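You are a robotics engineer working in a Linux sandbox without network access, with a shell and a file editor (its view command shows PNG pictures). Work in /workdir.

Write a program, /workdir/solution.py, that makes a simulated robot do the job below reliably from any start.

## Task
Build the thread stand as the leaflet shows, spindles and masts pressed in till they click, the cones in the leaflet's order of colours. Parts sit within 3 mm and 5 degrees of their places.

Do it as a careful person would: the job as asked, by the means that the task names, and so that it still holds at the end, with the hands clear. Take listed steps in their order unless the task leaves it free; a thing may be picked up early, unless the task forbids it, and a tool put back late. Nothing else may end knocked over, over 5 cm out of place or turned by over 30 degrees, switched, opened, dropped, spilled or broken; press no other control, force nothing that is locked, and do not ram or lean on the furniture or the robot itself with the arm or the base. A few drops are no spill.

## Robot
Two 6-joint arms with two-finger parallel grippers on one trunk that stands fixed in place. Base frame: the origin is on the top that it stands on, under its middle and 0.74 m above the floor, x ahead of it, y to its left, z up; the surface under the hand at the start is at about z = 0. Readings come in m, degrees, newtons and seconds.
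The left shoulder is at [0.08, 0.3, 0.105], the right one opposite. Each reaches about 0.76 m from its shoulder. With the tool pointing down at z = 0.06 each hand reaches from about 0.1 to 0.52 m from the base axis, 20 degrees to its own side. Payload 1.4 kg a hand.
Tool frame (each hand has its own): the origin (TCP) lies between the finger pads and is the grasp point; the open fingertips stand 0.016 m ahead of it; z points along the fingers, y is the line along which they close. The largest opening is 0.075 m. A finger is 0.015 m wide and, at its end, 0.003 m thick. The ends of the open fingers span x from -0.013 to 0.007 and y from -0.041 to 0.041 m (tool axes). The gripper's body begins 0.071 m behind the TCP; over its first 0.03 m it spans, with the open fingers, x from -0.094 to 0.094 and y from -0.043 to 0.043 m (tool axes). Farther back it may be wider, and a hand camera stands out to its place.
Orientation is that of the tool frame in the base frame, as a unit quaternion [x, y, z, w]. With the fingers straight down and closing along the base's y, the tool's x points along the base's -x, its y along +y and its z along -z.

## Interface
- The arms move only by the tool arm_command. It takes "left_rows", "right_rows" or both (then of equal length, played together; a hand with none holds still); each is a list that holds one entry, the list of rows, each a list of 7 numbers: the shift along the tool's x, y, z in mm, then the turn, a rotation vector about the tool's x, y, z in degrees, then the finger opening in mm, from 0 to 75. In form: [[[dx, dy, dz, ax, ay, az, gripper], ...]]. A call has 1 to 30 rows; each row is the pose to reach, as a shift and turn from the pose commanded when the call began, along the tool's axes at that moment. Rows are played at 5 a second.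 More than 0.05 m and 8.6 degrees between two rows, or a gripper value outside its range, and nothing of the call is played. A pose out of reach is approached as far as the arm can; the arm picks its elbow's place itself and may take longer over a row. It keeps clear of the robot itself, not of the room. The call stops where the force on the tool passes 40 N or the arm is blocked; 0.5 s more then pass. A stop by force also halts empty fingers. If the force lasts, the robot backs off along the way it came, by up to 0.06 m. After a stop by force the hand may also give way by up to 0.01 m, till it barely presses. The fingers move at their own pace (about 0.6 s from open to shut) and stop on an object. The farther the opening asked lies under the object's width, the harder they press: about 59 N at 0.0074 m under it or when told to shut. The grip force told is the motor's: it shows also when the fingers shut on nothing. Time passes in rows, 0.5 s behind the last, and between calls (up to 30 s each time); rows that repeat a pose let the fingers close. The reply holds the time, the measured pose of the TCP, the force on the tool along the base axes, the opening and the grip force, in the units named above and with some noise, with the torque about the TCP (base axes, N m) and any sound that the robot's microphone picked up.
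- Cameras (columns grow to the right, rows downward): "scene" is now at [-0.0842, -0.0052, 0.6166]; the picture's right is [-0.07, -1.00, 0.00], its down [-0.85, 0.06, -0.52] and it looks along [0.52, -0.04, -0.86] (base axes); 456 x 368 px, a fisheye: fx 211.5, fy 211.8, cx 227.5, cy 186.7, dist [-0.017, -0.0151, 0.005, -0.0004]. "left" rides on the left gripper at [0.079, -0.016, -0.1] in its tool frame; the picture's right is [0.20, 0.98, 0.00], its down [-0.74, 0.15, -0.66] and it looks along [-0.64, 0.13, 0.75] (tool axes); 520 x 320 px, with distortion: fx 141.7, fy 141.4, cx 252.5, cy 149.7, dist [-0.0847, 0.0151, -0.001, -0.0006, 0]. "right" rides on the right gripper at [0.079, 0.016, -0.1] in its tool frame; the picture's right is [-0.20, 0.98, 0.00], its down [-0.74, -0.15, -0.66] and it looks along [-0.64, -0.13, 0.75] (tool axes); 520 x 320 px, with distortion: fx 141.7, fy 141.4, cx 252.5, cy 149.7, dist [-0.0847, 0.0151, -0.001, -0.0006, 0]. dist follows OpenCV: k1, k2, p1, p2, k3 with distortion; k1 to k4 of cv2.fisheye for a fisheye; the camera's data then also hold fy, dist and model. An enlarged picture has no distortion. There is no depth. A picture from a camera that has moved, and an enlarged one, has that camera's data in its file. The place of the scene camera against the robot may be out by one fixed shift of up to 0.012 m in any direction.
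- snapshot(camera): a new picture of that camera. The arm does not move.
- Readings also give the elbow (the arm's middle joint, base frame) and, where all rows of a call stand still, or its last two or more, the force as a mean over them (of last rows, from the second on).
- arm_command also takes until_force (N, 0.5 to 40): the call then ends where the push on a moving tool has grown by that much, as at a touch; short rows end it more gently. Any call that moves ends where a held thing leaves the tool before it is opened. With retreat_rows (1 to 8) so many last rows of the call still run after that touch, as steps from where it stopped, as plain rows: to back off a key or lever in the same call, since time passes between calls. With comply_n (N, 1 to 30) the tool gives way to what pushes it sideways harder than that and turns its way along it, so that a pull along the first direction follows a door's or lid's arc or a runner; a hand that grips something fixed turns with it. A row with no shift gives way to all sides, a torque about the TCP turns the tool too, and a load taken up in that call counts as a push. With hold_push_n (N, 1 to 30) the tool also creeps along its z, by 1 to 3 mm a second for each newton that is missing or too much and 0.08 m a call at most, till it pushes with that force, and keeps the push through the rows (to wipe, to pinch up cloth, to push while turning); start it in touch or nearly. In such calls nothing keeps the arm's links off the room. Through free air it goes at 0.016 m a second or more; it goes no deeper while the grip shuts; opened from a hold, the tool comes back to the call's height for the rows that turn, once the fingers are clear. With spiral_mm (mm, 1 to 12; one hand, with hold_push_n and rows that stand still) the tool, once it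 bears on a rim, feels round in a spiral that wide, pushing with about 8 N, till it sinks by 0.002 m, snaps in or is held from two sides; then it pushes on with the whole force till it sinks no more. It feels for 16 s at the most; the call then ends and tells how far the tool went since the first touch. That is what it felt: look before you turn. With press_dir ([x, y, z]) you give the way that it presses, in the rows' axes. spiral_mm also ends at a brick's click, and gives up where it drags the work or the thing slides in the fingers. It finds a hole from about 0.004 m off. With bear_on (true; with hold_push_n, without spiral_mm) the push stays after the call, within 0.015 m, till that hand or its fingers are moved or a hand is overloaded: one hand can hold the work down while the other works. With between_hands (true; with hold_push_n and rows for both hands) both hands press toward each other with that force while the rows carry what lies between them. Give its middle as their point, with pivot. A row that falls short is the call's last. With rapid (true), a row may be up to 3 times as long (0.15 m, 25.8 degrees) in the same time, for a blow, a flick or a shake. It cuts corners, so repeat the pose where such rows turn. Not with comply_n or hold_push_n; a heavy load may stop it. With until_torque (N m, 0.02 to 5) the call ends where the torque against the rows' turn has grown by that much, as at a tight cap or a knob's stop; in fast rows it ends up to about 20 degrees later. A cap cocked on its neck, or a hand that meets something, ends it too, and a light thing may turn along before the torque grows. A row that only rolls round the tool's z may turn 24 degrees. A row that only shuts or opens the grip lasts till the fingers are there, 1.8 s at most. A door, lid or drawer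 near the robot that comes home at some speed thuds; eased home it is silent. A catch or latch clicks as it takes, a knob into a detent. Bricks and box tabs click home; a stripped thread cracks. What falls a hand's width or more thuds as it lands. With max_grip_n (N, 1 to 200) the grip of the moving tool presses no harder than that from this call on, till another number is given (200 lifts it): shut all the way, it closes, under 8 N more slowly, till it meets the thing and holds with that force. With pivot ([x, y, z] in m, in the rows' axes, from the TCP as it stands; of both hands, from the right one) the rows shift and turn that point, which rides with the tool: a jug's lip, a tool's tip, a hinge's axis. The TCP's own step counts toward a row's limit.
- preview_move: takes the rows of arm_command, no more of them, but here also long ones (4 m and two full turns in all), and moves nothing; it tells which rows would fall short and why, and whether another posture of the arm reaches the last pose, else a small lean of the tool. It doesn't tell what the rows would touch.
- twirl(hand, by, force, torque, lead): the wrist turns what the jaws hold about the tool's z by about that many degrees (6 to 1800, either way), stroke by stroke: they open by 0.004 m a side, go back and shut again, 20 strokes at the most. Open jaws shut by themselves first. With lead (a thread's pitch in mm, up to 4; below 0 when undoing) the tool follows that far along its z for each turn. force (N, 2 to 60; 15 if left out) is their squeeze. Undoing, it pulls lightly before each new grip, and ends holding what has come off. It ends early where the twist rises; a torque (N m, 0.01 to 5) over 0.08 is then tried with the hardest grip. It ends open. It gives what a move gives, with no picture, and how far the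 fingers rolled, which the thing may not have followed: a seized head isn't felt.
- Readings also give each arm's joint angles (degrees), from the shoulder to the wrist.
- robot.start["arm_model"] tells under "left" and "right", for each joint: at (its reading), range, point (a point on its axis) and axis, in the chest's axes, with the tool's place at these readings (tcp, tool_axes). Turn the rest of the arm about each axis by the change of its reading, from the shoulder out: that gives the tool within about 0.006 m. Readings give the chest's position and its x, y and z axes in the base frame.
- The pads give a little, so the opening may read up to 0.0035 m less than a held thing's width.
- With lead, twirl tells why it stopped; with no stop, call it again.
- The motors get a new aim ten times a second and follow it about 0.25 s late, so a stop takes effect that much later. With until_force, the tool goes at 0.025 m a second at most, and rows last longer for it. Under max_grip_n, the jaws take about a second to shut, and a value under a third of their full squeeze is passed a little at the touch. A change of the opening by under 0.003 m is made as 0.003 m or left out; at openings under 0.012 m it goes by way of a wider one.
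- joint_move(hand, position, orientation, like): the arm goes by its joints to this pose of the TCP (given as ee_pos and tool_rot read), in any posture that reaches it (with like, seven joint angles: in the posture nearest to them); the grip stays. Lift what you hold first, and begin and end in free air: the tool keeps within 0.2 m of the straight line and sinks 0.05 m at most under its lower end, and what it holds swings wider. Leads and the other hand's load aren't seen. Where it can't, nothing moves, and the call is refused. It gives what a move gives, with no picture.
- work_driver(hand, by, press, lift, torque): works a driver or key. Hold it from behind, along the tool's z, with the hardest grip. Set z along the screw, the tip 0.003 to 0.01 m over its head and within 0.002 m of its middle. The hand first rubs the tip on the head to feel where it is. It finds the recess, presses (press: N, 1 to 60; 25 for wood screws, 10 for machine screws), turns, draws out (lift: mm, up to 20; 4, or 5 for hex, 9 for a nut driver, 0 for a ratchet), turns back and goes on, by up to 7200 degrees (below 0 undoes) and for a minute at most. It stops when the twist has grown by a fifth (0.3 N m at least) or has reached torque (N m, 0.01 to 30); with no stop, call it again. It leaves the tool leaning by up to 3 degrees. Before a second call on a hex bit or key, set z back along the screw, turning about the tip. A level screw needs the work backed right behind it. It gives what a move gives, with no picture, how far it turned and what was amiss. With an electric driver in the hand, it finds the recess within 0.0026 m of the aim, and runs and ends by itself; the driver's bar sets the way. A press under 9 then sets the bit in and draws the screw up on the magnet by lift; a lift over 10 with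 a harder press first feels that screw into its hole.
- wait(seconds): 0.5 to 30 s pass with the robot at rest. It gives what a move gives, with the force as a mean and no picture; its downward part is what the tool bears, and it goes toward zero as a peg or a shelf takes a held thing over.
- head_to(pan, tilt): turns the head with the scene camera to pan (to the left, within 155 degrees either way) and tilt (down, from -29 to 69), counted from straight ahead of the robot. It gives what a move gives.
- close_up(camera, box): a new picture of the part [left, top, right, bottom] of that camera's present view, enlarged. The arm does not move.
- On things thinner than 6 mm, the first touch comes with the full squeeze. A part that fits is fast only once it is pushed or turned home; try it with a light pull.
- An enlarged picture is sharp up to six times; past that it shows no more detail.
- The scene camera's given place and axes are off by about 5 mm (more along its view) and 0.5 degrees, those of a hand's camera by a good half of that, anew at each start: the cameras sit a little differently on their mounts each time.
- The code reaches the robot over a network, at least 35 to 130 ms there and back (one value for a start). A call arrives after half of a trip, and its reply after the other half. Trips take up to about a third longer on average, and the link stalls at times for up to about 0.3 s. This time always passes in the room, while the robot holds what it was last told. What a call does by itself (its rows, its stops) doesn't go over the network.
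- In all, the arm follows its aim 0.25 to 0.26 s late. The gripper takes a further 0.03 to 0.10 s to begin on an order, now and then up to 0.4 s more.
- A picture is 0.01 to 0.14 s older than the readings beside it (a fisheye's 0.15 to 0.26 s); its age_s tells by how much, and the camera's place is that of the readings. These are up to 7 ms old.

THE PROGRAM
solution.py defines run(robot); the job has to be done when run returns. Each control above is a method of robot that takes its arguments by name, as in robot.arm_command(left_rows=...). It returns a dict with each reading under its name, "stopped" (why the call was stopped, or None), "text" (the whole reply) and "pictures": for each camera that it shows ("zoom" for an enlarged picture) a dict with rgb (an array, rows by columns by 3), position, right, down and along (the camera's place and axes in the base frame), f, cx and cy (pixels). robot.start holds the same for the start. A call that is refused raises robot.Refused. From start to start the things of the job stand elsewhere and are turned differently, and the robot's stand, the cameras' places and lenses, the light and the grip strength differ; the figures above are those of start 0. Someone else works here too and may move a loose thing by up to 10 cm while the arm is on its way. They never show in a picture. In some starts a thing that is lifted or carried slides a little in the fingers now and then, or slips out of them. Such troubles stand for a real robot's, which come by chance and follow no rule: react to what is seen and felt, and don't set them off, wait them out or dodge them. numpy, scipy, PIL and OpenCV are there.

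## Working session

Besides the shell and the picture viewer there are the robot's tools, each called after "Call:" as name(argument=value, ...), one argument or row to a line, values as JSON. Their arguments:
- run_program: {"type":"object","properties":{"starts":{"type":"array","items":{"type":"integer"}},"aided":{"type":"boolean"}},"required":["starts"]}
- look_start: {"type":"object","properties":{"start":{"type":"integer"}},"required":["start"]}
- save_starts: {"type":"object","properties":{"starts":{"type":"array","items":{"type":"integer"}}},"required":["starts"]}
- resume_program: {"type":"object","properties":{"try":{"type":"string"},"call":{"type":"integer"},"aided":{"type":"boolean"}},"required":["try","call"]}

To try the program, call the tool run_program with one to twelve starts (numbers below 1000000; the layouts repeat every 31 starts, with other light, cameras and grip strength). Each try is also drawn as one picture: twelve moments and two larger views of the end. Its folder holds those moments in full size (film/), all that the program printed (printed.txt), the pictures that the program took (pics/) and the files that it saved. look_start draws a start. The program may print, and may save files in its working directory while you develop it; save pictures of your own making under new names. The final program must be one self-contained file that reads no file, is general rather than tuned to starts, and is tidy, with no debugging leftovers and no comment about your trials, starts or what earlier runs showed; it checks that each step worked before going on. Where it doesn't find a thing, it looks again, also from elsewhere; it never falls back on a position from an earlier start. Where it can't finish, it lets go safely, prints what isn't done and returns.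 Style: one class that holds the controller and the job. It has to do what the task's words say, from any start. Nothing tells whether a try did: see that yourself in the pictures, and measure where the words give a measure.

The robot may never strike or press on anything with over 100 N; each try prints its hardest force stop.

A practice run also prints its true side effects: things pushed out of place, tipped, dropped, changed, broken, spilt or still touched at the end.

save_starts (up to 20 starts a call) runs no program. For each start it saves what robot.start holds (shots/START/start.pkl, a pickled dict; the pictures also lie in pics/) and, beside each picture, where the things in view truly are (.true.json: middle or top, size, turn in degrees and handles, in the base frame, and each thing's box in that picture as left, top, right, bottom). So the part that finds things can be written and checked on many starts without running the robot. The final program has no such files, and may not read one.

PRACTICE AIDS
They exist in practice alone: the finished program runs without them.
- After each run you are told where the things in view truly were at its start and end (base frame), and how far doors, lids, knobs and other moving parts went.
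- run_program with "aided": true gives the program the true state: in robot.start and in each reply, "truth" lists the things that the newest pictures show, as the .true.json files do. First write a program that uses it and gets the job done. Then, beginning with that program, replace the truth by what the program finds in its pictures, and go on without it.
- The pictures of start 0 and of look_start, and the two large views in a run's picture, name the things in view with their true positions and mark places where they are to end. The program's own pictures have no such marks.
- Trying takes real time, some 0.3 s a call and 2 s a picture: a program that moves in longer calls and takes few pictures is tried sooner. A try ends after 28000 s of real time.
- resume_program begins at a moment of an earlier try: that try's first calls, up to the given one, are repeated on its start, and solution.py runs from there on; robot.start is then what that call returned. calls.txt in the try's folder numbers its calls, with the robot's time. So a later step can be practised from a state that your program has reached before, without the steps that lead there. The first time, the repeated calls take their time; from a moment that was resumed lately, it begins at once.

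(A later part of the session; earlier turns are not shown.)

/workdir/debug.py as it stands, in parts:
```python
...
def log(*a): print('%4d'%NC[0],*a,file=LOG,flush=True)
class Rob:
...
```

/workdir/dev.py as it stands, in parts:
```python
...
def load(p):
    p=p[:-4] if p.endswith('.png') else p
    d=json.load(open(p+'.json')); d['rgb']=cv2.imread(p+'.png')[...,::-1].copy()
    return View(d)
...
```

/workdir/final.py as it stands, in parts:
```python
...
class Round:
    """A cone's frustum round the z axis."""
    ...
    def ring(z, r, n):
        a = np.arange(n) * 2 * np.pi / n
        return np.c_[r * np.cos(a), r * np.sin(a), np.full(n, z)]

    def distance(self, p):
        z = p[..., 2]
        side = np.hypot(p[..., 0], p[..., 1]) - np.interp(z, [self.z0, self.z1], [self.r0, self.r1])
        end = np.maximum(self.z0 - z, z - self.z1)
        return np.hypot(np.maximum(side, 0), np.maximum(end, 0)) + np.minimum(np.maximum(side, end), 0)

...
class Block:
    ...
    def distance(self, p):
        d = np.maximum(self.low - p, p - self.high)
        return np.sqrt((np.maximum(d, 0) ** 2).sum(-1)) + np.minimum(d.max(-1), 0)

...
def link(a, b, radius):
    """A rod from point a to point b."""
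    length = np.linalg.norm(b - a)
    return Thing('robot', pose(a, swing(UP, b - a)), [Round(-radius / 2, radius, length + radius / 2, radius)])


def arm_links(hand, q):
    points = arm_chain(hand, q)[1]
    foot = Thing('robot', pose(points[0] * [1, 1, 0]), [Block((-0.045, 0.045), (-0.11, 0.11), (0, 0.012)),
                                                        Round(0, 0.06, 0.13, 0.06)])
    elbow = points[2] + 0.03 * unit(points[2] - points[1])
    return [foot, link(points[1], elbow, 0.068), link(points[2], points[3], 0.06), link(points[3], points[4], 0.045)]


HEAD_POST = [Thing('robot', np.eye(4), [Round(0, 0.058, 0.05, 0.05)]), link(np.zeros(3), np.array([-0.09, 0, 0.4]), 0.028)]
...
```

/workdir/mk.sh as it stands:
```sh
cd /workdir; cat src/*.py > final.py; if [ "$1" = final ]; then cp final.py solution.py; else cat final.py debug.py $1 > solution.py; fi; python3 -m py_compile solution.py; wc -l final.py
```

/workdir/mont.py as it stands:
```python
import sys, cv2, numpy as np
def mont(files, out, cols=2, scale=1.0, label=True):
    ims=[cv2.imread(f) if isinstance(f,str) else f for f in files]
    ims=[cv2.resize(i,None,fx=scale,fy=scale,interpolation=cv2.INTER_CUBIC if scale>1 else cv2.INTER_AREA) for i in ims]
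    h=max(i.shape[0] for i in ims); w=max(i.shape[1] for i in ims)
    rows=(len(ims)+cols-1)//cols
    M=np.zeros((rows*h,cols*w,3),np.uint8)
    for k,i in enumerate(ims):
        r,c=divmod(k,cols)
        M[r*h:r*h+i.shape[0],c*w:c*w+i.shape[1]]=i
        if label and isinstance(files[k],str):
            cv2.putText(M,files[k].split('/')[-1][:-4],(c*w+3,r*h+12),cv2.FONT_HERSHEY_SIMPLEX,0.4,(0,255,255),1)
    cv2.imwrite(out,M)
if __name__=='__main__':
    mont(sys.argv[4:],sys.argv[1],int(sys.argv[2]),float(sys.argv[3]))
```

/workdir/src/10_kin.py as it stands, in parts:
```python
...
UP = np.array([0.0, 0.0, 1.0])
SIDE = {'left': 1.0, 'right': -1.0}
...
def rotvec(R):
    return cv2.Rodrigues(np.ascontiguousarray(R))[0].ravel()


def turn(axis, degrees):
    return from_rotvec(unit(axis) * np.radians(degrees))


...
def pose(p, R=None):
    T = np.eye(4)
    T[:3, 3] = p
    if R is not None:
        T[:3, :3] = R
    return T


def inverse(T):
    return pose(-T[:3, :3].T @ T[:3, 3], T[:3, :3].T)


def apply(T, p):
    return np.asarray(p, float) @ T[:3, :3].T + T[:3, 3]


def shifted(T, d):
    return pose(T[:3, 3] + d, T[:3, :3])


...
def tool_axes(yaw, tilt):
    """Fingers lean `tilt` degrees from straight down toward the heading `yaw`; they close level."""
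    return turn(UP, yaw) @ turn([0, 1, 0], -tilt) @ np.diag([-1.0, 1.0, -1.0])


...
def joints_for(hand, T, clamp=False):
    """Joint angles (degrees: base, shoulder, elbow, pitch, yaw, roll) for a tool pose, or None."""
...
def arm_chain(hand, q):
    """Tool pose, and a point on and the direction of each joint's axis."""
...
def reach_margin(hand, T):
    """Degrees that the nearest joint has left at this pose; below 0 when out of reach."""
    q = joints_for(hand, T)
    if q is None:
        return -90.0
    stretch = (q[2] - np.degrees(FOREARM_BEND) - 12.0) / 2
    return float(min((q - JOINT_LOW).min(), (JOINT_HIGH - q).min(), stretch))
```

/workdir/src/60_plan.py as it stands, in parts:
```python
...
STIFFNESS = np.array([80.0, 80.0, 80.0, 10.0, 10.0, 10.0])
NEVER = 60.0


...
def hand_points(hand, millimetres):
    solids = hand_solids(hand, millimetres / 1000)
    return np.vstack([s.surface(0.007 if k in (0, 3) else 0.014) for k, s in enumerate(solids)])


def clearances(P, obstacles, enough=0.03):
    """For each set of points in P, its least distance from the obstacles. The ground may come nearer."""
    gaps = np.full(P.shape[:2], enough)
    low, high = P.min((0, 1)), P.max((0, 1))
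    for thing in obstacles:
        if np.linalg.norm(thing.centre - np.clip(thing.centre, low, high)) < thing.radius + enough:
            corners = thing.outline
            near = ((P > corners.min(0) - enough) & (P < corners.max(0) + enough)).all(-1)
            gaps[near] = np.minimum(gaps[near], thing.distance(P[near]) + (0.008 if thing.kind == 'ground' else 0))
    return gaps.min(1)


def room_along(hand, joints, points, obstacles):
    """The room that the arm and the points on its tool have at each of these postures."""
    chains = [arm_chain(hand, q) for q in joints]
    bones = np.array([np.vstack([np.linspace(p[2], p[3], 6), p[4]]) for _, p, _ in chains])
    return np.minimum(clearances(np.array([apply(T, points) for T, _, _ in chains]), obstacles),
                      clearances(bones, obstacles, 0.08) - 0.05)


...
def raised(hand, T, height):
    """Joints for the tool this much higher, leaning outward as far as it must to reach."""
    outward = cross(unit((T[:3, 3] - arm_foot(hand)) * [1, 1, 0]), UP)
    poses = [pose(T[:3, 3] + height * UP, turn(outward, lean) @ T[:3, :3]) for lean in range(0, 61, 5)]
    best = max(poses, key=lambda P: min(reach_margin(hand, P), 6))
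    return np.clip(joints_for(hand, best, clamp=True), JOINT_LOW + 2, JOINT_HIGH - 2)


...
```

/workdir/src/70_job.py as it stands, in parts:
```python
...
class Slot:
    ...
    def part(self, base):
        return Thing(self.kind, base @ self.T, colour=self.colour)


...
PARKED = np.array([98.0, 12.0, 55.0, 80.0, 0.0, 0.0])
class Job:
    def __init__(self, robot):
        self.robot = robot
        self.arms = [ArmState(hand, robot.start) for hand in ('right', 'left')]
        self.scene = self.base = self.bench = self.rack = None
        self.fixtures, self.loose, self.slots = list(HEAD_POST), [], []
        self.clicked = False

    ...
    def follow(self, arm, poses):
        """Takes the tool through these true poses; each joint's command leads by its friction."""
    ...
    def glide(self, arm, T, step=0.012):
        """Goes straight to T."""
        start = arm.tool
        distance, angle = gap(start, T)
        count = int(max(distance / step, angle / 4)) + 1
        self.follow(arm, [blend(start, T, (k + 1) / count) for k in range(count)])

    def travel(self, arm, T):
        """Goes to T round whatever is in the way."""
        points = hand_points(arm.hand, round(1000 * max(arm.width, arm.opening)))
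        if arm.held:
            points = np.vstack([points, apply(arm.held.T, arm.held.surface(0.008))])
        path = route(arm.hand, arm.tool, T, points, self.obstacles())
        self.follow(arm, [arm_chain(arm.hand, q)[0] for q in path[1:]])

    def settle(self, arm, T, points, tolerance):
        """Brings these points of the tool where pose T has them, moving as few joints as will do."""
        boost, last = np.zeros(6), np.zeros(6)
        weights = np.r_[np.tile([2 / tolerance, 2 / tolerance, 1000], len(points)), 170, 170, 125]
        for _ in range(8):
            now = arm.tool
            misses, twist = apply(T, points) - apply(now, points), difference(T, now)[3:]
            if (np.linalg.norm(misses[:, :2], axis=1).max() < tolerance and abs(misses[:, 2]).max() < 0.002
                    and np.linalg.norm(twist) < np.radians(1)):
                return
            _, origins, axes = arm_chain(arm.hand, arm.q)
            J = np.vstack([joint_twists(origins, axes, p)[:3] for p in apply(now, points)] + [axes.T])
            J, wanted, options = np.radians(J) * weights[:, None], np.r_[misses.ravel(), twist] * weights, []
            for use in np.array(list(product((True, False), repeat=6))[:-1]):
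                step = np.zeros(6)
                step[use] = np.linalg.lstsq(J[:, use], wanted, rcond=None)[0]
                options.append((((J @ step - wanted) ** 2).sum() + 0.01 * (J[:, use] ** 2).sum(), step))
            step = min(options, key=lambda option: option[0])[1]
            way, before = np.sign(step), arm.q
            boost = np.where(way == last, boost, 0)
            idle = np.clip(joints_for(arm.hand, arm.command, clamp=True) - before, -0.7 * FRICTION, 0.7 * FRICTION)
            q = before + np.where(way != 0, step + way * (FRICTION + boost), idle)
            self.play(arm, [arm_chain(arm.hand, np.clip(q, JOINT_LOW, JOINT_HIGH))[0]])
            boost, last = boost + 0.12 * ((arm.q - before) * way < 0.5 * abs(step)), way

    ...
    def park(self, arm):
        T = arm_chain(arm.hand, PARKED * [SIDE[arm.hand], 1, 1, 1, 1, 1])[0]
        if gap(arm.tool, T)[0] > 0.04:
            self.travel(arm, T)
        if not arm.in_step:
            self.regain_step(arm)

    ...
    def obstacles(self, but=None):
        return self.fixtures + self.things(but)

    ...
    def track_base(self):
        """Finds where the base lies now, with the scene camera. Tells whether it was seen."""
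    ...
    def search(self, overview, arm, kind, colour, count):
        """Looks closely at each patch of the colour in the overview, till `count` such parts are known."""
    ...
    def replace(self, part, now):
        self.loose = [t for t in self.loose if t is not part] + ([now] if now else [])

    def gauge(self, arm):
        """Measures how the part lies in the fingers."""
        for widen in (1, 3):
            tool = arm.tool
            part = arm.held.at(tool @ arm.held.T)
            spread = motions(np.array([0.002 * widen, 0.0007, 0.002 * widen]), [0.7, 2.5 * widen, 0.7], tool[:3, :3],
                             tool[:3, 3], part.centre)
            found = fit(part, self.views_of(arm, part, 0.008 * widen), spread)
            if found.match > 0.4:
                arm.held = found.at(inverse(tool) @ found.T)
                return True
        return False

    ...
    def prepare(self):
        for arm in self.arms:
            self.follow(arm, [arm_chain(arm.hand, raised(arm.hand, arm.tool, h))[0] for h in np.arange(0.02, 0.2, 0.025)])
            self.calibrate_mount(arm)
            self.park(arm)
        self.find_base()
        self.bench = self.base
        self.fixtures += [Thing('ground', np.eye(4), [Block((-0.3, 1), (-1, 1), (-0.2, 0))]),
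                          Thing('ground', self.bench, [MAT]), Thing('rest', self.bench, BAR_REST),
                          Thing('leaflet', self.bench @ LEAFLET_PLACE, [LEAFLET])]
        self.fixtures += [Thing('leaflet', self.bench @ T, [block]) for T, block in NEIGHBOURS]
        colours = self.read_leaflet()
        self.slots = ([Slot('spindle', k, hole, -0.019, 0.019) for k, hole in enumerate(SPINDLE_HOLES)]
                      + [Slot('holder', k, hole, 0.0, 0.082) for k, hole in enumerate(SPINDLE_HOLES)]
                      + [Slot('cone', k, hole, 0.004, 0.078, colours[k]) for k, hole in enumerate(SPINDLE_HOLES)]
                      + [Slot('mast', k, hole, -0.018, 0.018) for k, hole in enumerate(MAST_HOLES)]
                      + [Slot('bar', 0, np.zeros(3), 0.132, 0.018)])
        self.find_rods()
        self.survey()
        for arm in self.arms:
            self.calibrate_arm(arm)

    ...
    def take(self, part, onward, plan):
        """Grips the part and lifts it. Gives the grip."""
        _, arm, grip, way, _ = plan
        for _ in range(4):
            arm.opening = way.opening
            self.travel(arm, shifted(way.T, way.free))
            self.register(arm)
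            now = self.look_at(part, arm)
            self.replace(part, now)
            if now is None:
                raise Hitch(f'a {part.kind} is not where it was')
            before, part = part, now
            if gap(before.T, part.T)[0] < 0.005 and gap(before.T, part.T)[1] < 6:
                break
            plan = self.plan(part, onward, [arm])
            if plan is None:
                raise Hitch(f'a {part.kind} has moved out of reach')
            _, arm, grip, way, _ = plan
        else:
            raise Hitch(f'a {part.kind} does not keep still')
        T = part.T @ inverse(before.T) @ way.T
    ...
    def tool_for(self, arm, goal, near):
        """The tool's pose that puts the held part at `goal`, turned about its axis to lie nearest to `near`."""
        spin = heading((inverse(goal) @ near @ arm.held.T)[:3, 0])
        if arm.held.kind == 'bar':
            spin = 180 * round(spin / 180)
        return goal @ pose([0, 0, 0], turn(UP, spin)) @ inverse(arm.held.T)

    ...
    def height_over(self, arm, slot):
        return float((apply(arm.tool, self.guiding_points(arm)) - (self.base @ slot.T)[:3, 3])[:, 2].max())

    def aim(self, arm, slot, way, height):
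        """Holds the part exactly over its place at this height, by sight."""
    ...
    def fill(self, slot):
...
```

View /workdir/view/a.jpg

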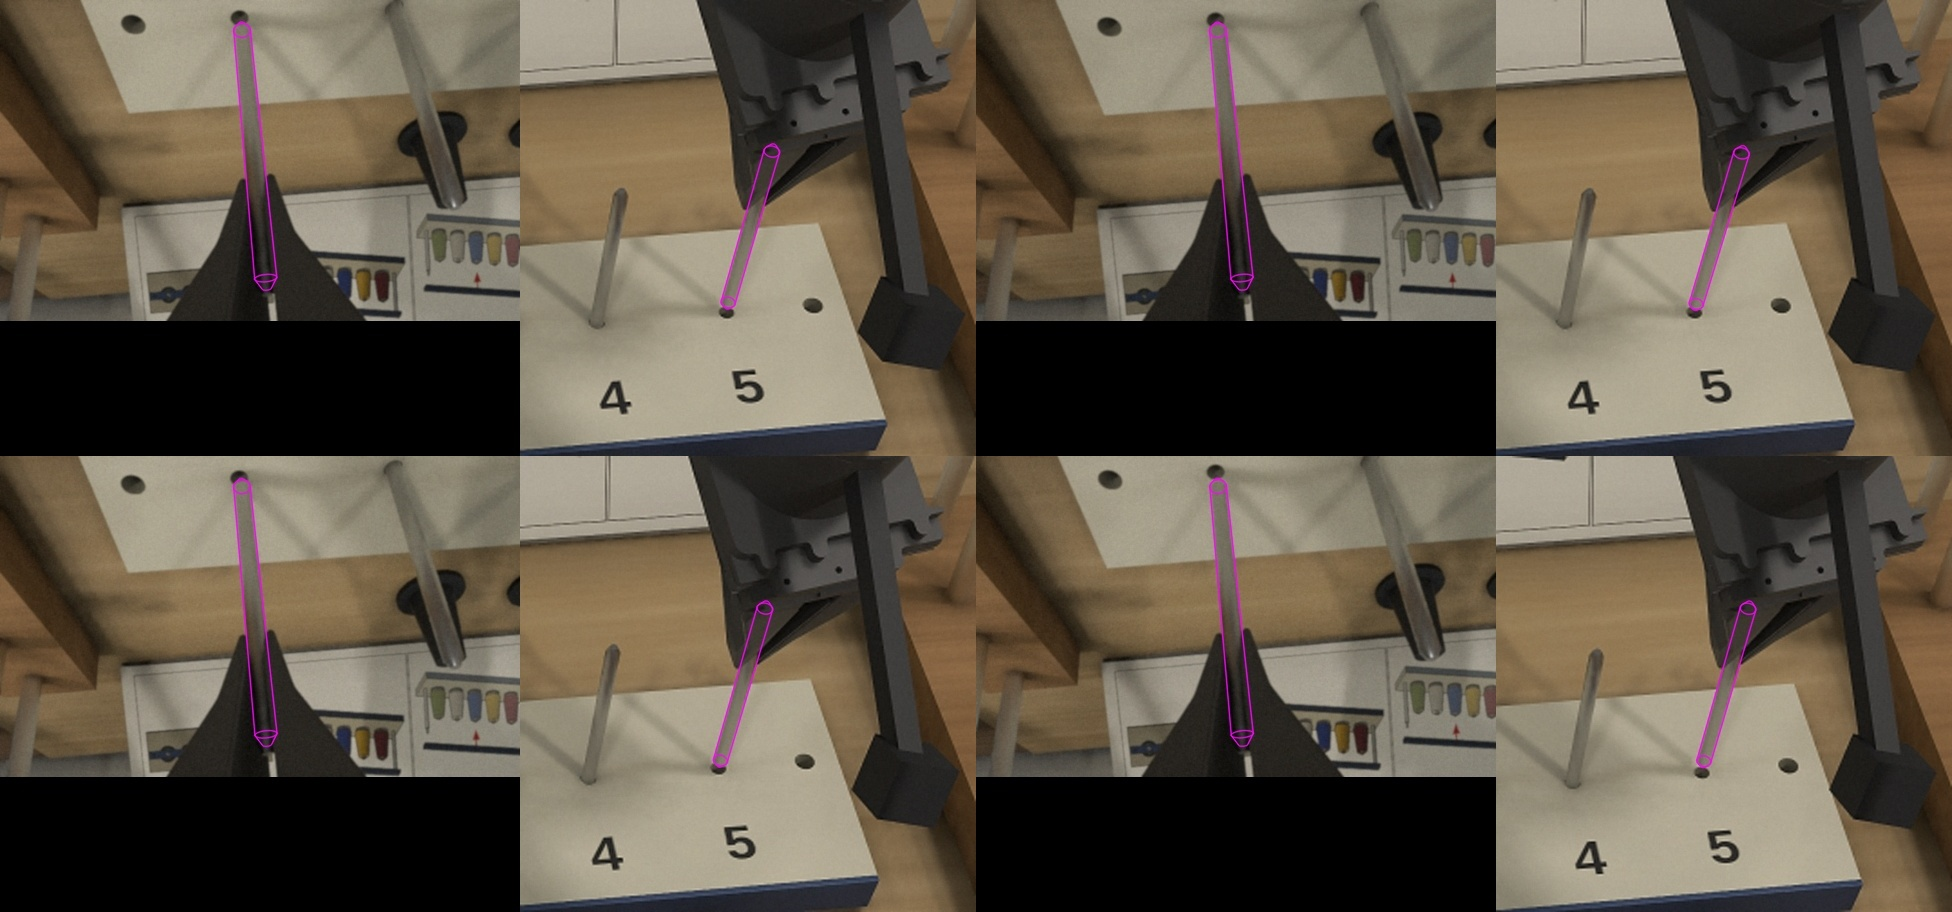

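```bash
cd /workdir && cat > x_prev.py <<'E'
def run(robot):
    job=JOB[0]=Job(Rob(robot))
    for arm in job.arms:
        job.follow(arm, [arm_chain(arm.hand, raised(arm.hand, arm.tool, h))[0] for h in np.arange(0.02, 0.2, 0.025)])
    job.park(job.arms[0])
    arm=job.arms[1]; q0=np.array([-30.,-10,80,70,0,0])
    job.travel(arm,arm_chain('left',q0)[0])
    q0=joints_for('left',arm.command)
    rng=np.random.default_rng(int(1e4*abs(robot.start['left_ee_pos'][0])+1e5*abs(robot.start['left_force'][0]))); out=[]
    while len(out)<250:
        p=rng.uniform([-0.05,-0.15,0.02],[0.3,0.45,0.2]); R=tool_axes(rng.uniform(-180,180),rng.uniform(0,50))@turn(UP,180*rng.integers(2))
        T=pose(p,R)
        if reach_margin('left',T)<2: continue
        q=joints_for('left',T)
        if apply(T,hand_points('left',60))[:,2].min()<0: continue
        qs=np.linspace(q0,q,31)[1:]
        steps=[inverse(arm.command)@arm_chain('left',x)[0] for x in qs]
        rows=[np.r_[1000*D[:3,3],np.degrees(rotvec(D[:3,:3])),60].tolist() for D in steps]
        try: r=robot.preview_move(left_rows=[rows]); t=r['text']
        except robot.Refused as e: t='REF '+str(e)
        out.append((qs,t))
    pickle.dump(out,open('prev.pkl','wb')); print(list(r.keys()))
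E
sh mk.sh x_prev.py
```

```text
1658 final.py
```

Call:
run_program(
  starts=[10],
  aided=true,
)

```text
start 10: the program ran to its end; ended at 49 s after 254 calls; force stops 0; side effects: none; picture: runs/010_start10/film.png
truly, at the start (base frame, m): stand base middle [0.358, -0.1, 0.018], turned -90.0 degrees; cone holder middle [0.48, 0.046, 0.031], turned 0.0 degrees; machine cone middle [0.128, 0.161, 0.019], turned 90.0 degrees; cone holder middle [0.47, -0.216, 0.031], turned 34.0 degrees; machine cone middle [0.423, 0.222, 0.054], turned -117.0 degrees; cone holder middle [0.478, -0.066, 0.031], turned -17.0 degrees; machine cone middle [0.226, 0.132, 0.054], turned 166.0 degrees; cone holder middle [0.445, -0.416, 0.031], turned 179.0 degrees; machine cone middle [0.335, 0.135, 0.054], turned 150.0 degrees; cone holder middle [0.57, -0.373, 0.031], turned 95.0 degrees; machine cone middle [0.501, 0.166, 0.054], turned -113.0 degrees; guide bar middle [0.245, -0.1, 0.024], turned -90.0 degrees; spindle middle [0.244, -0.35, 0.071], turned 0.0 degrees; spindle middle [0.286, -0.35, 0.071], turned 0.0 degrees; spindle middle [0.328, -0.35, 0.071], turned 0.0 degrees; spindle middle [0.37, -0.35, 0.071], turned 0.0 degrees
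truly, at the end (base frame, m): stand base middle [0.358, -0.1, 0.018], turned -90.0 degrees; cone holder middle [0.48, 0.046, 0.031], turned 0.0 degrees; machine cone middle [0.128, 0.161, 0.019], turned 90.0 degrees; cone holder middle [0.47, -0.216, 0.031], turned 34.0 degrees; machine cone middle [0.423, 0.222, 0.054], turned -117.0 degrees; cone holder middle [0.478, -0.066, 0.031], turned -17.0 degrees; machine cone middle [0.226, 0.132, 0.054], turned 166.0 degrees; cone holder middle [0.445, -0.416, 0.031], turned 179.0 degrees; machine cone middle [0.335, 0.135, 0.054], turned 150.0 degrees; cone holder middle [0.57, -0.373, 0.031], turned 95.0 degrees; machine cone middle [0.501, 0.166, 0.054], turned -113.0 degrees; guide bar middle [0.245, -0.1, 0.024], turned -90.0 degrees; mast middle [0.452, -0.344, 0.104], turned 0.0 degrees; mast middle [0.496, -0.35, 0.104], turned 0.0 degrees; knurled nut middle [0.255, -0.65, 0.085], turned -90.0 degrees; cracked drive wheel middle [0.255, -0.65, 0.069], turned 0.0 degrees
['stopped', 'text', 'every row is in reach', 'truth', 'pictures']
```

```bash
cd /workdir && cat > t19.py <<'E'
from dev import *
import pickle,re,collections
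out=pickle.load(open('runs/010_start10/prev.pkl','rb'))
c=collections.Counter(re.sub(r'[\d.]+','N',t)[:200] for q,t in out)
for k,v in c.most_common(8): print(v,repr(k))
print([t for q,t in out if 'body' in t][0][:900])
E
python3 t19.py
```

```text
166 'every row is in reach'
11 "left hand would fall short: row N, N, N, N, N, N (row N: the arm would meet the robot's body; short by N m and N degrees; no clear posture reaches the last pose from here)"
8 "left hand would fall short: row N, N, N (row N: the arm would meet the robot's body; short by N m and N degrees; no clear posture reaches the last pose from here)"
7 "left hand would fall short: row N, N, N, N, N (row N: the arm would meet the robot's body; short by N m and N degrees; no clear posture reaches the last pose from here)"
6 "left hand would fall short: row N, N, N, N (row N: the arm would meet the robot's body; short by N m and N degrees; no clear posture reaches the last pose from here)"
6 "left hand would fall short: row N, N, N, N, N, N, N (row N: the arm would meet the robot's body; short by N m and N degrees; no clear posture reaches the last pose from here)"
5 "left hand would fall short: row N, N, N, N, N, N (row N: the arm would meet the robot's body; short by N m and N degrees; no clear posture reaches the last pose from here; it does with the tool turned"
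4 "left hand would fall short: row N, N (row N: the arm would meet the robot's body; short by N m and N degrees; no clear posture reaches the last pose from here)"
left hand would fall short: row 27, 28, 29, 30 (row 27: the arm would meet the robot's body; short by 0.012 m and 2.0 degrees; no clear posture reaches the last pose from here)
```

```bash
cd /workdir && cat > t19.py <<'E'
from dev import *
import pickle,re,collections
np.set_printoptions(precision=0,suppress=True,linewidth=200)
out=pickle.load(open('runs/010_start10/prev.pkl','rb'))
def ds(q):
    T,p,_=arm_chain('left',q); P=apply(T,hand_points('left',60)); L=arm_links('left',q)
    wr=np.linspace(p[3],p[4],4); 
    return np.array([L[0].solids[1].distance(P-L[0].T[:3,3]).min(),L[0].solids[0].distance(P-L[0].T[:3,3]).min(),L[1].distance(P).min(),min(h.distance(P).min() for h in HEAD_POST),min(h.distance(np.vstack([wr,np.linspace(p[2],p[3],6)])).min() for h in HEAD_POST)-0.045, L[1].distance(wr).min()-0.045])*1000
bad=[];good=[]
for qs,t in out:
    m=re.search(r'\(row (\d+): (.*?);',t)
    if not m: good+= [ds(q) for q in qs[-12:]]; continue
    k=int(m.group(1))-1
    if 'body' not in m.group(2): print(m.group(2)); continue
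    bad.append(np.r_[ds(qs[k]),ds(qs[k-1]),qs[k]])
good=np.array(good); print('good min',good.min(0),np.percentile(good,1,axis=0))
bad=np.array(bad)
for b in bad[np.argsort(bad[:,:6].min(1))][-28:]: print(b[:6],b[6:12],b[12:])
E
python3 t19.py
```

```text
joint 4 at its end (1 is at the shoulder)
joint 6 at its end (1 is at the shoulder)
joint 4 at its end (1 is at the shoulder)
joint 4 at its end (1 is at the shoulder)
good min [  9.   9. -41.  -1.  10.  36.] [ 24.  49. -16.  16.  51.  66.]
[175. 165. 128.  -4. 102. 139.] [177. 170. 130.   6. 113. 139.] [-79.  13. 101.  74. -22. -52.]
[ 25.   7.  -4. 104. 217.  30.] [ 31.  13.   1. 109. 222.  40.] [-35. -20. 150.  56. -23. -65.]
[259. 212. 187.  -3.  66. 138.] [263. 218. 186.  11.  79. 138.] [ -85.   21.  110.   34.  -28. -107.]
[111. 167.  84.  -3.  49. 132.] [114. 173.  86.   9.  56. 134.] [-99. -20. 117.  44.  10. -12.]
[226. 188. 172.  -2.  85. 139.] [230. 195. 172.  10.  97. 139.] [-81.  15. 106.  54.  -7. -95.]
[ 19.  74.  -2. 341. 134.  69.] [ 26.  80.   5. 347. 138.  74.] [ 63. -32. 132.  81.  27. -92.]
[81. 64. 48. -1. 58. 86.] [84. 74. 50.  8. 62. 92.] [-95. -21. 142.  29.  20. -30.]
[186. 179. 149.  -1.  35. 139.] [184. 182. 146.  11.  49. 139.] [-93.   9. 104.  40. -18.  32.]
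[210. 190. 166.  -0.   3. 139.] [214. 198. 166.  12.  18. 139.] [-97.  10. 104.  61.  13.  93.]
[180. 162.  99.  -0. 102. 136.] [178. 166.  98.   9. 114. 136.] [-80.  23.  95.  72. -12. -28.]
[ 31.  44.   0.  54. 100.  73.] [ 43.  50.  12.  52. 105.  82.] [-83. -13. 133.  75. -17. -19.]
[ 48. 106.  27.   0.  72. 104.] [ 54. 114.  33.  12.  75. 109.] [-98. -29. 134.  37.   7.  -9.]
[254. 202. 186.   1.  72. 139.] [250. 199. 186.   9.  84. 139.] [-85.  19. 105.  41. -40.  67.]
[120. 144.  37.   3.  42. 136.] [122. 150.  39.  16.  55. 138.] [-92.   3. 101.  81.  -2.  -9.]
[140. 134. 114.   3.  26. 121.] [139. 140. 115.  16.  35. 124.] [-100.  -15.  125.   37.   32.  -38.]
[178. 183. 150.   4. 128. 137.] [184. 187. 155.  16. 136. 137.] [-73.  -2. 112.  59. -36. -98.]
[167. 134. 100.   4. 104. 139.] [166. 140.  99.  12. 115. 139.] [-77.  17. 102.  72. -12. -33.]
[115. 120.  89.   5.  43. 120.] [117. 128.  92.  19.  54. 123.] [-91.  -9. 126.  29.   7. -10.]
[105. 104.  17.   7.  48. 127.] [107. 111.  21.  20.  61. 129.] [-89.   6. 107.  82.  -3.  -5.]
[159. 192.  93.   9.  55. 136.] [160. 196.  93.  23.  70. 136.] [-89.  13.  95.  65.  -0. -13.]
[120.  95.  91.  10.  85. 127.] [126. 104.  96.  17.  96. 130.] [-80.   3. 118.  66. -17. -40.]
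[132. 167.  62.  11.  59. 138.] [135. 173.  63.  25.  75. 137.] [-87.  13.  97.  73.  -2.  -7.]
[119. 112.  93.  12.  60. 127.] [123. 119.  98.  21.  69. 130.] [-89.  -7. 119.  63.   5. -64.]
[42. 41. 12. 71. 73. 48.] [48. 46. 21. 75. 76. 57.] [-95. -11. 143.  64.  37.  60.]
[266. 226. 166.  13.  28. 133.] [265. 231. 164.  24.  40. 132.] [-95.  29.  91.  63.  18.  83.]
[145. 132. 117.  14.  62. 124.] [146. 138. 118.  29.  75. 126.] [-85.  -3. 124.  21. -17.  20.]
[ 50.  16.  34. 364. 347.  95.] [ 57.  19.  37. 370. 348.  99.] [110.  21. 125.  76. -23. -23.]
[320. 281. 134.  50.  91. 115.] [316. 281. 134.  53. 102. 115.] [-81.  47.  67.  73. -34. -68.]
```

```bash
cd /workdir && python3 - <<'E'
import re
p='src/60_plan.py'; s=open(p).read()
s=s.replace("""gaps[near] = np.minimum(gaps[near], thing.distance(P[near]) + (0.008 if thing.kind == 'ground' else 0))""",
"""gaps[near] = np.minimum(gaps[near], thing.distance(P[near]) + ALLOWANCE.get(thing.kind, 0))""")
s=s.replace('''NEVER = 60.0
''','''ALLOWANCE = {'ground': 0.008, 'robot': -0.012}
NEVER = 60.0
''')
s=s.replace('''def clearances(P, obstacles, enough=0.03):
    """For each set of points in P, its least distance from the obstacles. The ground may come nearer."""''','''def clearances(P, obstacles, enough=0.03):
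    """For each set of points in P, its least distance from the obstacles."""''')
s=s.replace('''    return np.minimum(clearances(np.array([apply(T, points) for T, _, _ in chains]), obstacles),
                      clearances(bones, obstacles, 0.08) - 0.05)
''','''    P = np.array([apply(T, points) for T, _, _ in chains])
    own = [link(p[1], p[2], 0.068).distance(at).min() - 0.005 for (_, p, _), at in zip(chains, P)]
    return np.min([clearances(P, obstacles), clearances(bones, obstacles, 0.08) - 0.05, own], axis=0)
''')
open(p,'w').write(s)
p='src/70_job.py'; s=open(p).read()
s=s.replace("self.fixtures, self.loose, self.slots = list(HEAD_POST), [], []","self.fixtures = HEAD_POST + [arm_links(hand, PARKED)[0] for hand in SIDE]\n        self.loose, self.slots = [], []")
s=s.replace("hole, -0.019, 0.019)","hole, -0.016, 0.016)")
s=s.replace("if found.match > 0.4:\n                arm.held","if found.match > (0.25 if part.kind == 'holder' else 0.4):\n                arm.held")
s=s.replace('''        for _ in range(4):
            self.track_base()
            self.aim(arm, slot, way, slot.entry + 0.004)
            self.clicked = False
            seat = self.tool_for(arm, self.base @ slot.T, way.T)
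            self.glide(arm, shifted(seat, (slot.entry - 0.009) * UP), 0.004)
            if self.height_over(arm, slot) < slot.entry - 0.0045:
                break
            self.glide(arm, shifted(seat, (slot.entry + 0.012) * UP))
''','''        for _ in range(8):
            self.track_base()
            self.aim(arm, slot, way, slot.entry + 0.004)
            self.clicked = False
            seat = self.tool_for(arm, self.base @ slot.T, way.T)
            entered = shifted(seat, (slot.entry - 0.009) * UP)
            self.glide(arm, entered, 0.004)
            for radius in (0.002, 0.004):
                if self.height_over(arm, slot) > slot.entry - 0.0045:
                    self.follow(arm, [shifted(entered, d) for d in Round.ring(0, radius, 8)] + [entered])
                    log('   wiggle',self.height_over(arm, slot)*1000-slot.entry*1000)
            if self.height_over(arm, slot) < slot.entry - 0.0045:
                break
            self.glide(arm, shifted(seat, (slot.entry + 0.008) * UP))
''')
open(p,'w').write(s)
E
cat > x_skip.py <<'E'
def _run(self):
    self.prepare()
    for slot in self.slots:
        try: self.fill(slot)
        except Hitch as e:
            if any(a.held for a in self.arms): raise
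            for a in self.arms: self.park(a)
Job.run=_run
E
sh mk.sh x_skip.py
```

```text
1666 final.py
```

Call:
run_program(
  starts=[10,2,7,11,12],
  aided=true,
)

```text
start 10: the program ran to its end; ended at 279 s after 298 calls; force stops 0; side effects: stand spindle0 is still touched; picture: runs/011_start10/film.png
truly, at the start (base frame, m): stand base middle [0.358, -0.1, 0.018], turned -90.0 degrees; cone holder middle [0.48, 0.046, 0.031], turned 0.0 degrees; machine cone middle [0.128, 0.161, 0.019], turned 90.0 degrees; cone holder middle [0.47, -0.216, 0.031], turned 34.0 degrees; machine cone middle [0.423, 0.222, 0.054], turned -117.0 degrees; cone holder middle [0.478, -0.066, 0.031], turned -17.0 degrees; machine cone middle [0.226, 0.132, 0.054], turned 166.0 degrees; cone holder middle [0.445, -0.416, 0.031], turned 179.0 degrees; machine cone middle [0.335, 0.135, 0.054], turned 150.0 degrees; cone holder middle [0.57, -0.373, 0.031], turned 95.0 degrees; machine cone middle [0.501, 0.166, 0.054], turned -113.0 degrees; guide bar middle [0.245, -0.1, 0.024], turned -90.0 degrees; spindle middle [0.244, -0.35, 0.071], turned 0.0 degrees; spindle middle [0.286, -0.35, 0.071], turned 0.0 degrees; spindle middle [0.328, -0.35, 0.071], turned 0.0 degrees; spindle middle [0.37, -0.35, 0.071], turned 0.0 degrees
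truly, at the end (base frame, m): stand base middle [0.359, -0.1, 0.018], turned -90.0 degrees; cone holder middle [0.48, 0.046, 0.031], turned 0.0 degrees; machine cone middle [0.128, 0.161, 0.019], turned 90.0 degrees; cone holder middle [0.47, -0.216, 0.031], turned 34.0 degrees; machine cone middle [0.423, 0.222, 0.054], turned -117.0 degrees; cone holder middle [0.478, -0.066, 0.031], turned -17.0 degrees; machine cone middle [0.226, 0.132, 0.054], turned 166.0 degrees; machine cone middle [0.335, 0.135, 0.054], turned 150.0 degrees; machine cone middle [0.501, 0.166, 0.054], turned -113.0 degrees; guide bar middle [0.245, -0.1, 0.024], turned -90.0 degrees; spindle middle [0.372, 0.017, 0.081], turned 122.0 degrees; thread stand board middle [0.465, -0.1, 0.003], turned -90.0 degrees; bar rest middle [0.245, -0.1, 0.012], turned -90.0 degrees; pink banded cone middle [0.065, 0.605, 0.048], turned 0.0 degrees; leaflet middle [0.632, -0.1, 0.139], turned -90.0 degrees; teal banded cone middle [0.143, 0.605, 0.048], turned 140.0 degrees
 File "solution.py", line 1767, in _run
    try: self.fill(slot)
         ~~~~~~~~~^^^^^^
  File "solution.py", line 1717, in g
    try: r=f(s,*a,**k)
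           ~^^^^^^^^^^
  File "solution.py", line 1656, in fill
    self.put(arm, slot, grip)
    ~~~~~~~~^^^^^^^^^^^^^^^^^
  File "solution.py", line 1631, in put
    raise Hitch(f'{slot} does not go in')
<run_path>.Hitch: spindle 1 does not go in

start 2: the program ran to its end; ended at 941 s after 742 calls; force stops 0; side effects: none; picture: runs/011_start2/film.png
truly, at the start (base frame, m): stand base middle [0.35, -0.106, 0.018], turned -90.0 degrees; cone holder middle [0.468, 0.103, 0.031], turned -18.0 degrees; machine cone middle [0.477, 0.202, 0.054], turned -5.0 degrees; cone holder middle [0.474, 0.038, 0.031], turned -167.0 degrees; machine cone middle [0.235, 0.21, 0.054], turned -122.0 degrees; cone holder middle [0.471, -0.105, 0.031], turned 0.0 degrees; machine cone middle [0.197, 0.133, 0.054], turned -8.0 degrees; cone holder middle [0.47, -0.032, 0.031], turned 174.0 degrees; machine cone middle [0.314, 0.124, 0.054], turned -95.0 degrees; cone holder middle [0.414, -0.446, 0.031], turned -75.0 degrees; machine cone middle [0.381, 0.189, 0.054], turned 112.0 degrees; guide bar middle [0.203, -0.078, 0.017], turned 112.0 degrees; spindle middle [0.236, -0.357, 0.071], turned 0.0 degrees; spindle middle [0.278, -0.357, 0.071], turned 0.0 degrees; spindle middle [0.32, -0.356, 0.071], turned 0.0 degrees; spindle middle [0.362, -0.356, 0.071], turned 0.0 degrees
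truly, at the end (base frame, m): stand base middle [0.35, -0.106, 0.018], turned -90.0 degrees; cone holder middle [0.358, -0.106, 0.055], turned -97.0 degrees; machine cone middle [0.366, 0.013, 0.085], turned -27.0 degrees; cone holder middle [0.358, -0.048, 0.055], turned -177.0 degrees; machine cone middle [0.357, -0.048, 0.082], turned 178.0 degrees; cone holder middle [0.359, -0.164, 0.055], turned -40.0 degrees; machine cone middle [0.357, -0.106, 0.082], turned -7.0 degrees; cone holder middle [0.36, 0.014, 0.059], turned -170.0 degrees; machine cone middle [0.358, -0.165, 0.082], turned -73.0 degrees; cone holder middle [0.358, -0.222, 0.055], turned -44.0 degrees; machine cone middle [0.359, -0.222, 0.082], turned 113.0 degrees; guide bar middle [0.358, -0.105, 0.17], turned 90.0 degrees; spindle middle [0.308, 0.006, 0.033], turned -78.0 degrees; spindle middle [0.429, -0.223, 0.025], turned 143.0 degrees; mast middle [0.358, 0.049, 0.098], turned 60.0 degrees; mast middle [0.359, -0.261, 0.098], turned 20.0 degrees

start 7: the program ran to its end; ended at 236 s after 273 calls; force stops 0; side effects: stand spindle0 is still touched; picture: runs/011_start7/film.png
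truly, at the start (base frame, m): stand base middle [0.358, -0.1, 0.018], turned -90.0 degrees; cone holder middle [0.48, 0.046, 0.031], turned 0.0 degrees; machine cone middle [0.291, 0.128, 0.054], turned -53.0 degrees; cone holder middle [0.472, -0.076, 0.031], turned 64.0 degrees; machine cone middle [0.113, 0.152, 0.019], turned -106.0 degrees; cone holder middle [0.481, 0.197, 0.031], turned -160.0 degrees; machine cone middle [0.48, 0.12, 0.054], turned -79.0 degrees; cone holder middle [0.462, -0.183, 0.031], turned 14.0 degrees; machine cone middle [0.397, 0.205, 0.054], turned -3.0 degrees; cone holder middle [0.48, -0.246, 0.031], turned 0.0 degrees; machine cone middle [0.313, 0.222, 0.054], turned 11.0 degrees; guide bar middle [0.245, -0.1, 0.024], turned -90.0 degrees; spindle middle [0.244, -0.35, 0.071], turned 0.0 degrees; spindle middle [0.286, -0.35, 0.071], turned 0.0 degrees; spindle middle [0.328, -0.35, 0.071], turned 0.0 degrees; mast middle [0.454, -0.35, 0.104], turned 0.0 degrees
truly, at the end (base frame, m): stand base middle [0.359, -0.1, 0.018], turned -90.0 degrees; cone holder middle [0.48, 0.046, 0.031], turned 0.0 degrees; machine cone middle [0.291, 0.128, 0.054], turned -53.0 degrees; cone holder middle [0.472, -0.076, 0.031], turned 64.0 degrees; machine cone middle [0.113, 0.152, 0.019], turned -106.0 degrees; cone holder middle [0.481, 0.197, 0.031], turned -160.0 degrees; machine cone middle [0.48, 0.12, 0.054], turned -79.0 degrees; cone holder middle [0.462, -0.183, 0.031], turned 14.0 degrees; machine cone middle [0.397, 0.205, 0.054], turned -3.0 degrees; cone holder middle [0.48, -0.246, 0.031], turned 0.0 degrees; machine cone middle [0.313, 0.222, 0.054], turned 11.0 degrees; guide bar middle [0.245, -0.1, 0.024], turned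 -90.0 degrees; spindle middle [0.37, 0.015, 0.081], turned 122.0 degrees; thread stand board middle [0.465, -0.1, 0.003], turned -90.0 degrees; bar rest middle [0.245, -0.1, 0.012], turned -90.0 degrees; pink banded cone middle [0.065, 0.605, 0.048], turned 0.0 degrees
 File "solution.py", line 1767, in _run
    try: self.fill(slot)
         ~~~~~~~~~^^^^^^
  File "solution.py", line 1717, in g
    try: r=f(s,*a,**k)
           ~^^^^^^^^^^
  File "solution.py", line 1656, in fill
    self.put(arm, slot, grip)
    ~~~~~~~~^^^^^^^^^^^^^^^^^
  File "solution.py", line 1631, in put
    raise Hitch(f'{slot} does not go in')
<run_path>.Hitch: spindle 1 does not go in

start 11: the program ran to its end; ended at 615 s after 495 calls; force stops 0; side effects: stand cone yellow is still touched; picture: runs/011_start11/film.png
truly, at the start (base frame, m): stand base middle [0.339, 0.1, 0.018], turned -87.0 degrees; cone holder middle [0.454, 0.251, 0.031], turned 3.0 degrees; machine cone middle [0.385, 0.337, 0.054], turned 3.0 degrees; cone holder middle [0.464, 0.192, 0.031], turned -167.0 degrees; machine cone middle [0.319, 0.334, 0.054], turned -73.0 degrees; cone holder middle [0.442, 0.046, 0.031], turned 82.0 degrees; machine cone middle [0.195, 0.359, 0.054], turned -109.0 degrees; cone holder middle [0.446, -0.026, 0.031], turned 130.0 degrees; machine cone middle [0.46, 0.393, 0.054], turned 57.0 degrees; cone holder middle [0.551, -0.217, 0.031], turned -101.0 degrees; machine cone middle [0.34, 0.442, 0.054], turned 172.0 degrees; guide bar middle [0.161, 0.088, 0.017], turned -118.0 degrees; spindle middle [0.32, -0.151, 0.071], turned 3.0 degrees; spindle middle [0.362, -0.15, 0.071], turned 3.0 degrees; spindle middle [0.404, -0.148, 0.071], turned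 3.0 degrees; mast middle [0.446, -0.146, 0.104], turned 3.0 degrees
truly, at the end (base frame, m): stand base middle [0.339, 0.1, 0.018], turned -87.0 degrees; cone holder middle [0.351, 0.042, 0.055], turned -13.0 degrees; machine cone middle [0.342, 0.217, 0.082], turned -15.0 degrees; cone holder middle [0.348, 0.1, 0.055], turned -145.0 degrees; machine cone middle [0.316, 0.332, 0.055], turned -68.0 degrees; cone holder middle [0.343, 0.217, 0.055], turned 146.0 degrees; machine cone middle [0.195, 0.359, 0.054], turned -109.0 degrees; cone holder middle [0.345, 0.159, 0.055], turned -176.0 degrees; machine cone middle [0.46, 0.393, 0.054], turned 57.0 degrees; cone holder middle [0.354, -0.016, 0.055], turned -79.0 degrees; machine cone middle [0.34, 0.442, 0.054], turned 172.0 degrees; guide bar middle [0.161, 0.088, 0.017], turned -118.0 degrees; mast middle [0.446, -0.146, 0.104], turned 3.0 degrees; mast middle [0.488, -0.144, 0.104], turned 3.0 degrees; bar rest middle [0.226, 0.095, 0.012], turned -87.0 degrees; thread stand board middle [0.445, 0.105, 0.003], turned -87.0 degrees
)
    ~~~~~~~~~^^^^^^^^^^^^^^^^^^^^^^^^^^^^^^^
  File "solution.py", line 1717, in g
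    try: r=f(s,*a,**k)
           ~^^^^^^^^^^
  File "solution.py", line 1222, in play
    raise Hitch(f"the {arm.hand} arm stopped: {reply['stopped'] or 'out of reach'}")
<run_path>.Hitch: the left arm stopped: stopped in row 5 (left hand): the held thing left the tool; the commanded pose is now the measured one

start 12: the program ran to its end; ended at 479 s after 411 calls; force stops 0; side effects: none; picture: runs/011_start12/film.png
truly, at the start (base frame, m): stand base middle [0.358, -0.15, 0.018], turned -90.0 degrees; cone holder middle [0.485, 0.034, 0.031], turned 145.0 degrees; machine cone middle [0.263, 0.173, 0.054], turned 127.0 degrees; cone holder middle [0.48, -0.077, 0.031], turned 0.0 degrees; machine cone middle [0.35, 0.198, 0.054], turned -129.0 degrees; cone holder middle [0.467, -0.153, 0.031], turned -14.0 degrees; machine cone middle [0.255, 0.085, 0.054], turned 100.0 degrees; cone holder middle [0.578, -0.406, 0.031], turned 87.0 degrees; machine cone middle [0.413, 0.12, 0.054], turned -82.0 degrees; cone holder middle [0.464, -0.317, 0.031], turned -112.0 degrees; machine cone middle [0.492, 0.16, 0.054], turned -163.0 degrees; guide bar middle [0.185, -0.099, 0.011], turned 96.0 degrees; spindle middle [0.244, -0.4, 0.071], turned 0.0 degrees; spindle middle [0.286, -0.4, 0.071], turned 0.0 degrees; mast middle [0.454, -0.4, 0.104], turned 0.0 degrees; mast middle [0.496, -0.4, 0.104], turned 0.0 degrees
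truly, at the end (base frame, m): stand base middle [0.359, -0.15, 0.018], turned -90.0 degrees; cone holder middle [0.369, -0.092, 0.055], turned 106.0 degrees; machine cone middle [0.263, 0.173, 0.054], turned 127.0 degrees; cone holder middle [0.368, -0.034, 0.055], turned -11.0 degrees; machine cone middle [0.35, 0.198, 0.054], turned -129.0 degrees; cone holder middle [0.45, -0.169, 0.02], turned 113.0 degrees; machine cone middle [0.255, 0.085, 0.054], turned 100.0 degrees; cone holder middle [0.578, -0.406, 0.031], turned 87.0 degrees; machine cone middle [0.413, 0.12, 0.054], turned -82.0 degrees; cone holder middle [0.464, -0.317, 0.031], turned -112.0 degrees; machine cone middle [0.492, 0.16, 0.054], turned -163.0 degrees; guide bar middle [0.185, -0.099, 0.011], turned 96.0 degrees; spindle middle [0.368, -0.034, 0.065], turned 115.0 degrees; spindle middle [0.368, -0.092, 0.065], turned 31.0 degrees; spindle middle [0.368, -0.15, 0.065], turned 21.0 degrees; spindle middle [0.368, -0.208, 0.065], turned 21.0 degrees
    ~~~~~~~~~^^^^^^^^^^^^^^^^^^^^^^^^^^^^^^^
  File "solution.py", line 1717, in g
    try: r=f(s,*a,**k)
           ~^^^^^^^^^^
  File "solution.py", line 1222, in play
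    raise Hitch(f"the {arm.hand} arm stopped: {reply['stopped'] or 'out of reach'}")
<run_path>.Hitch: the right arm stopped: stopped in row 8 (right hand): the held thing left the tool; the commanded pose is now the measured one
```

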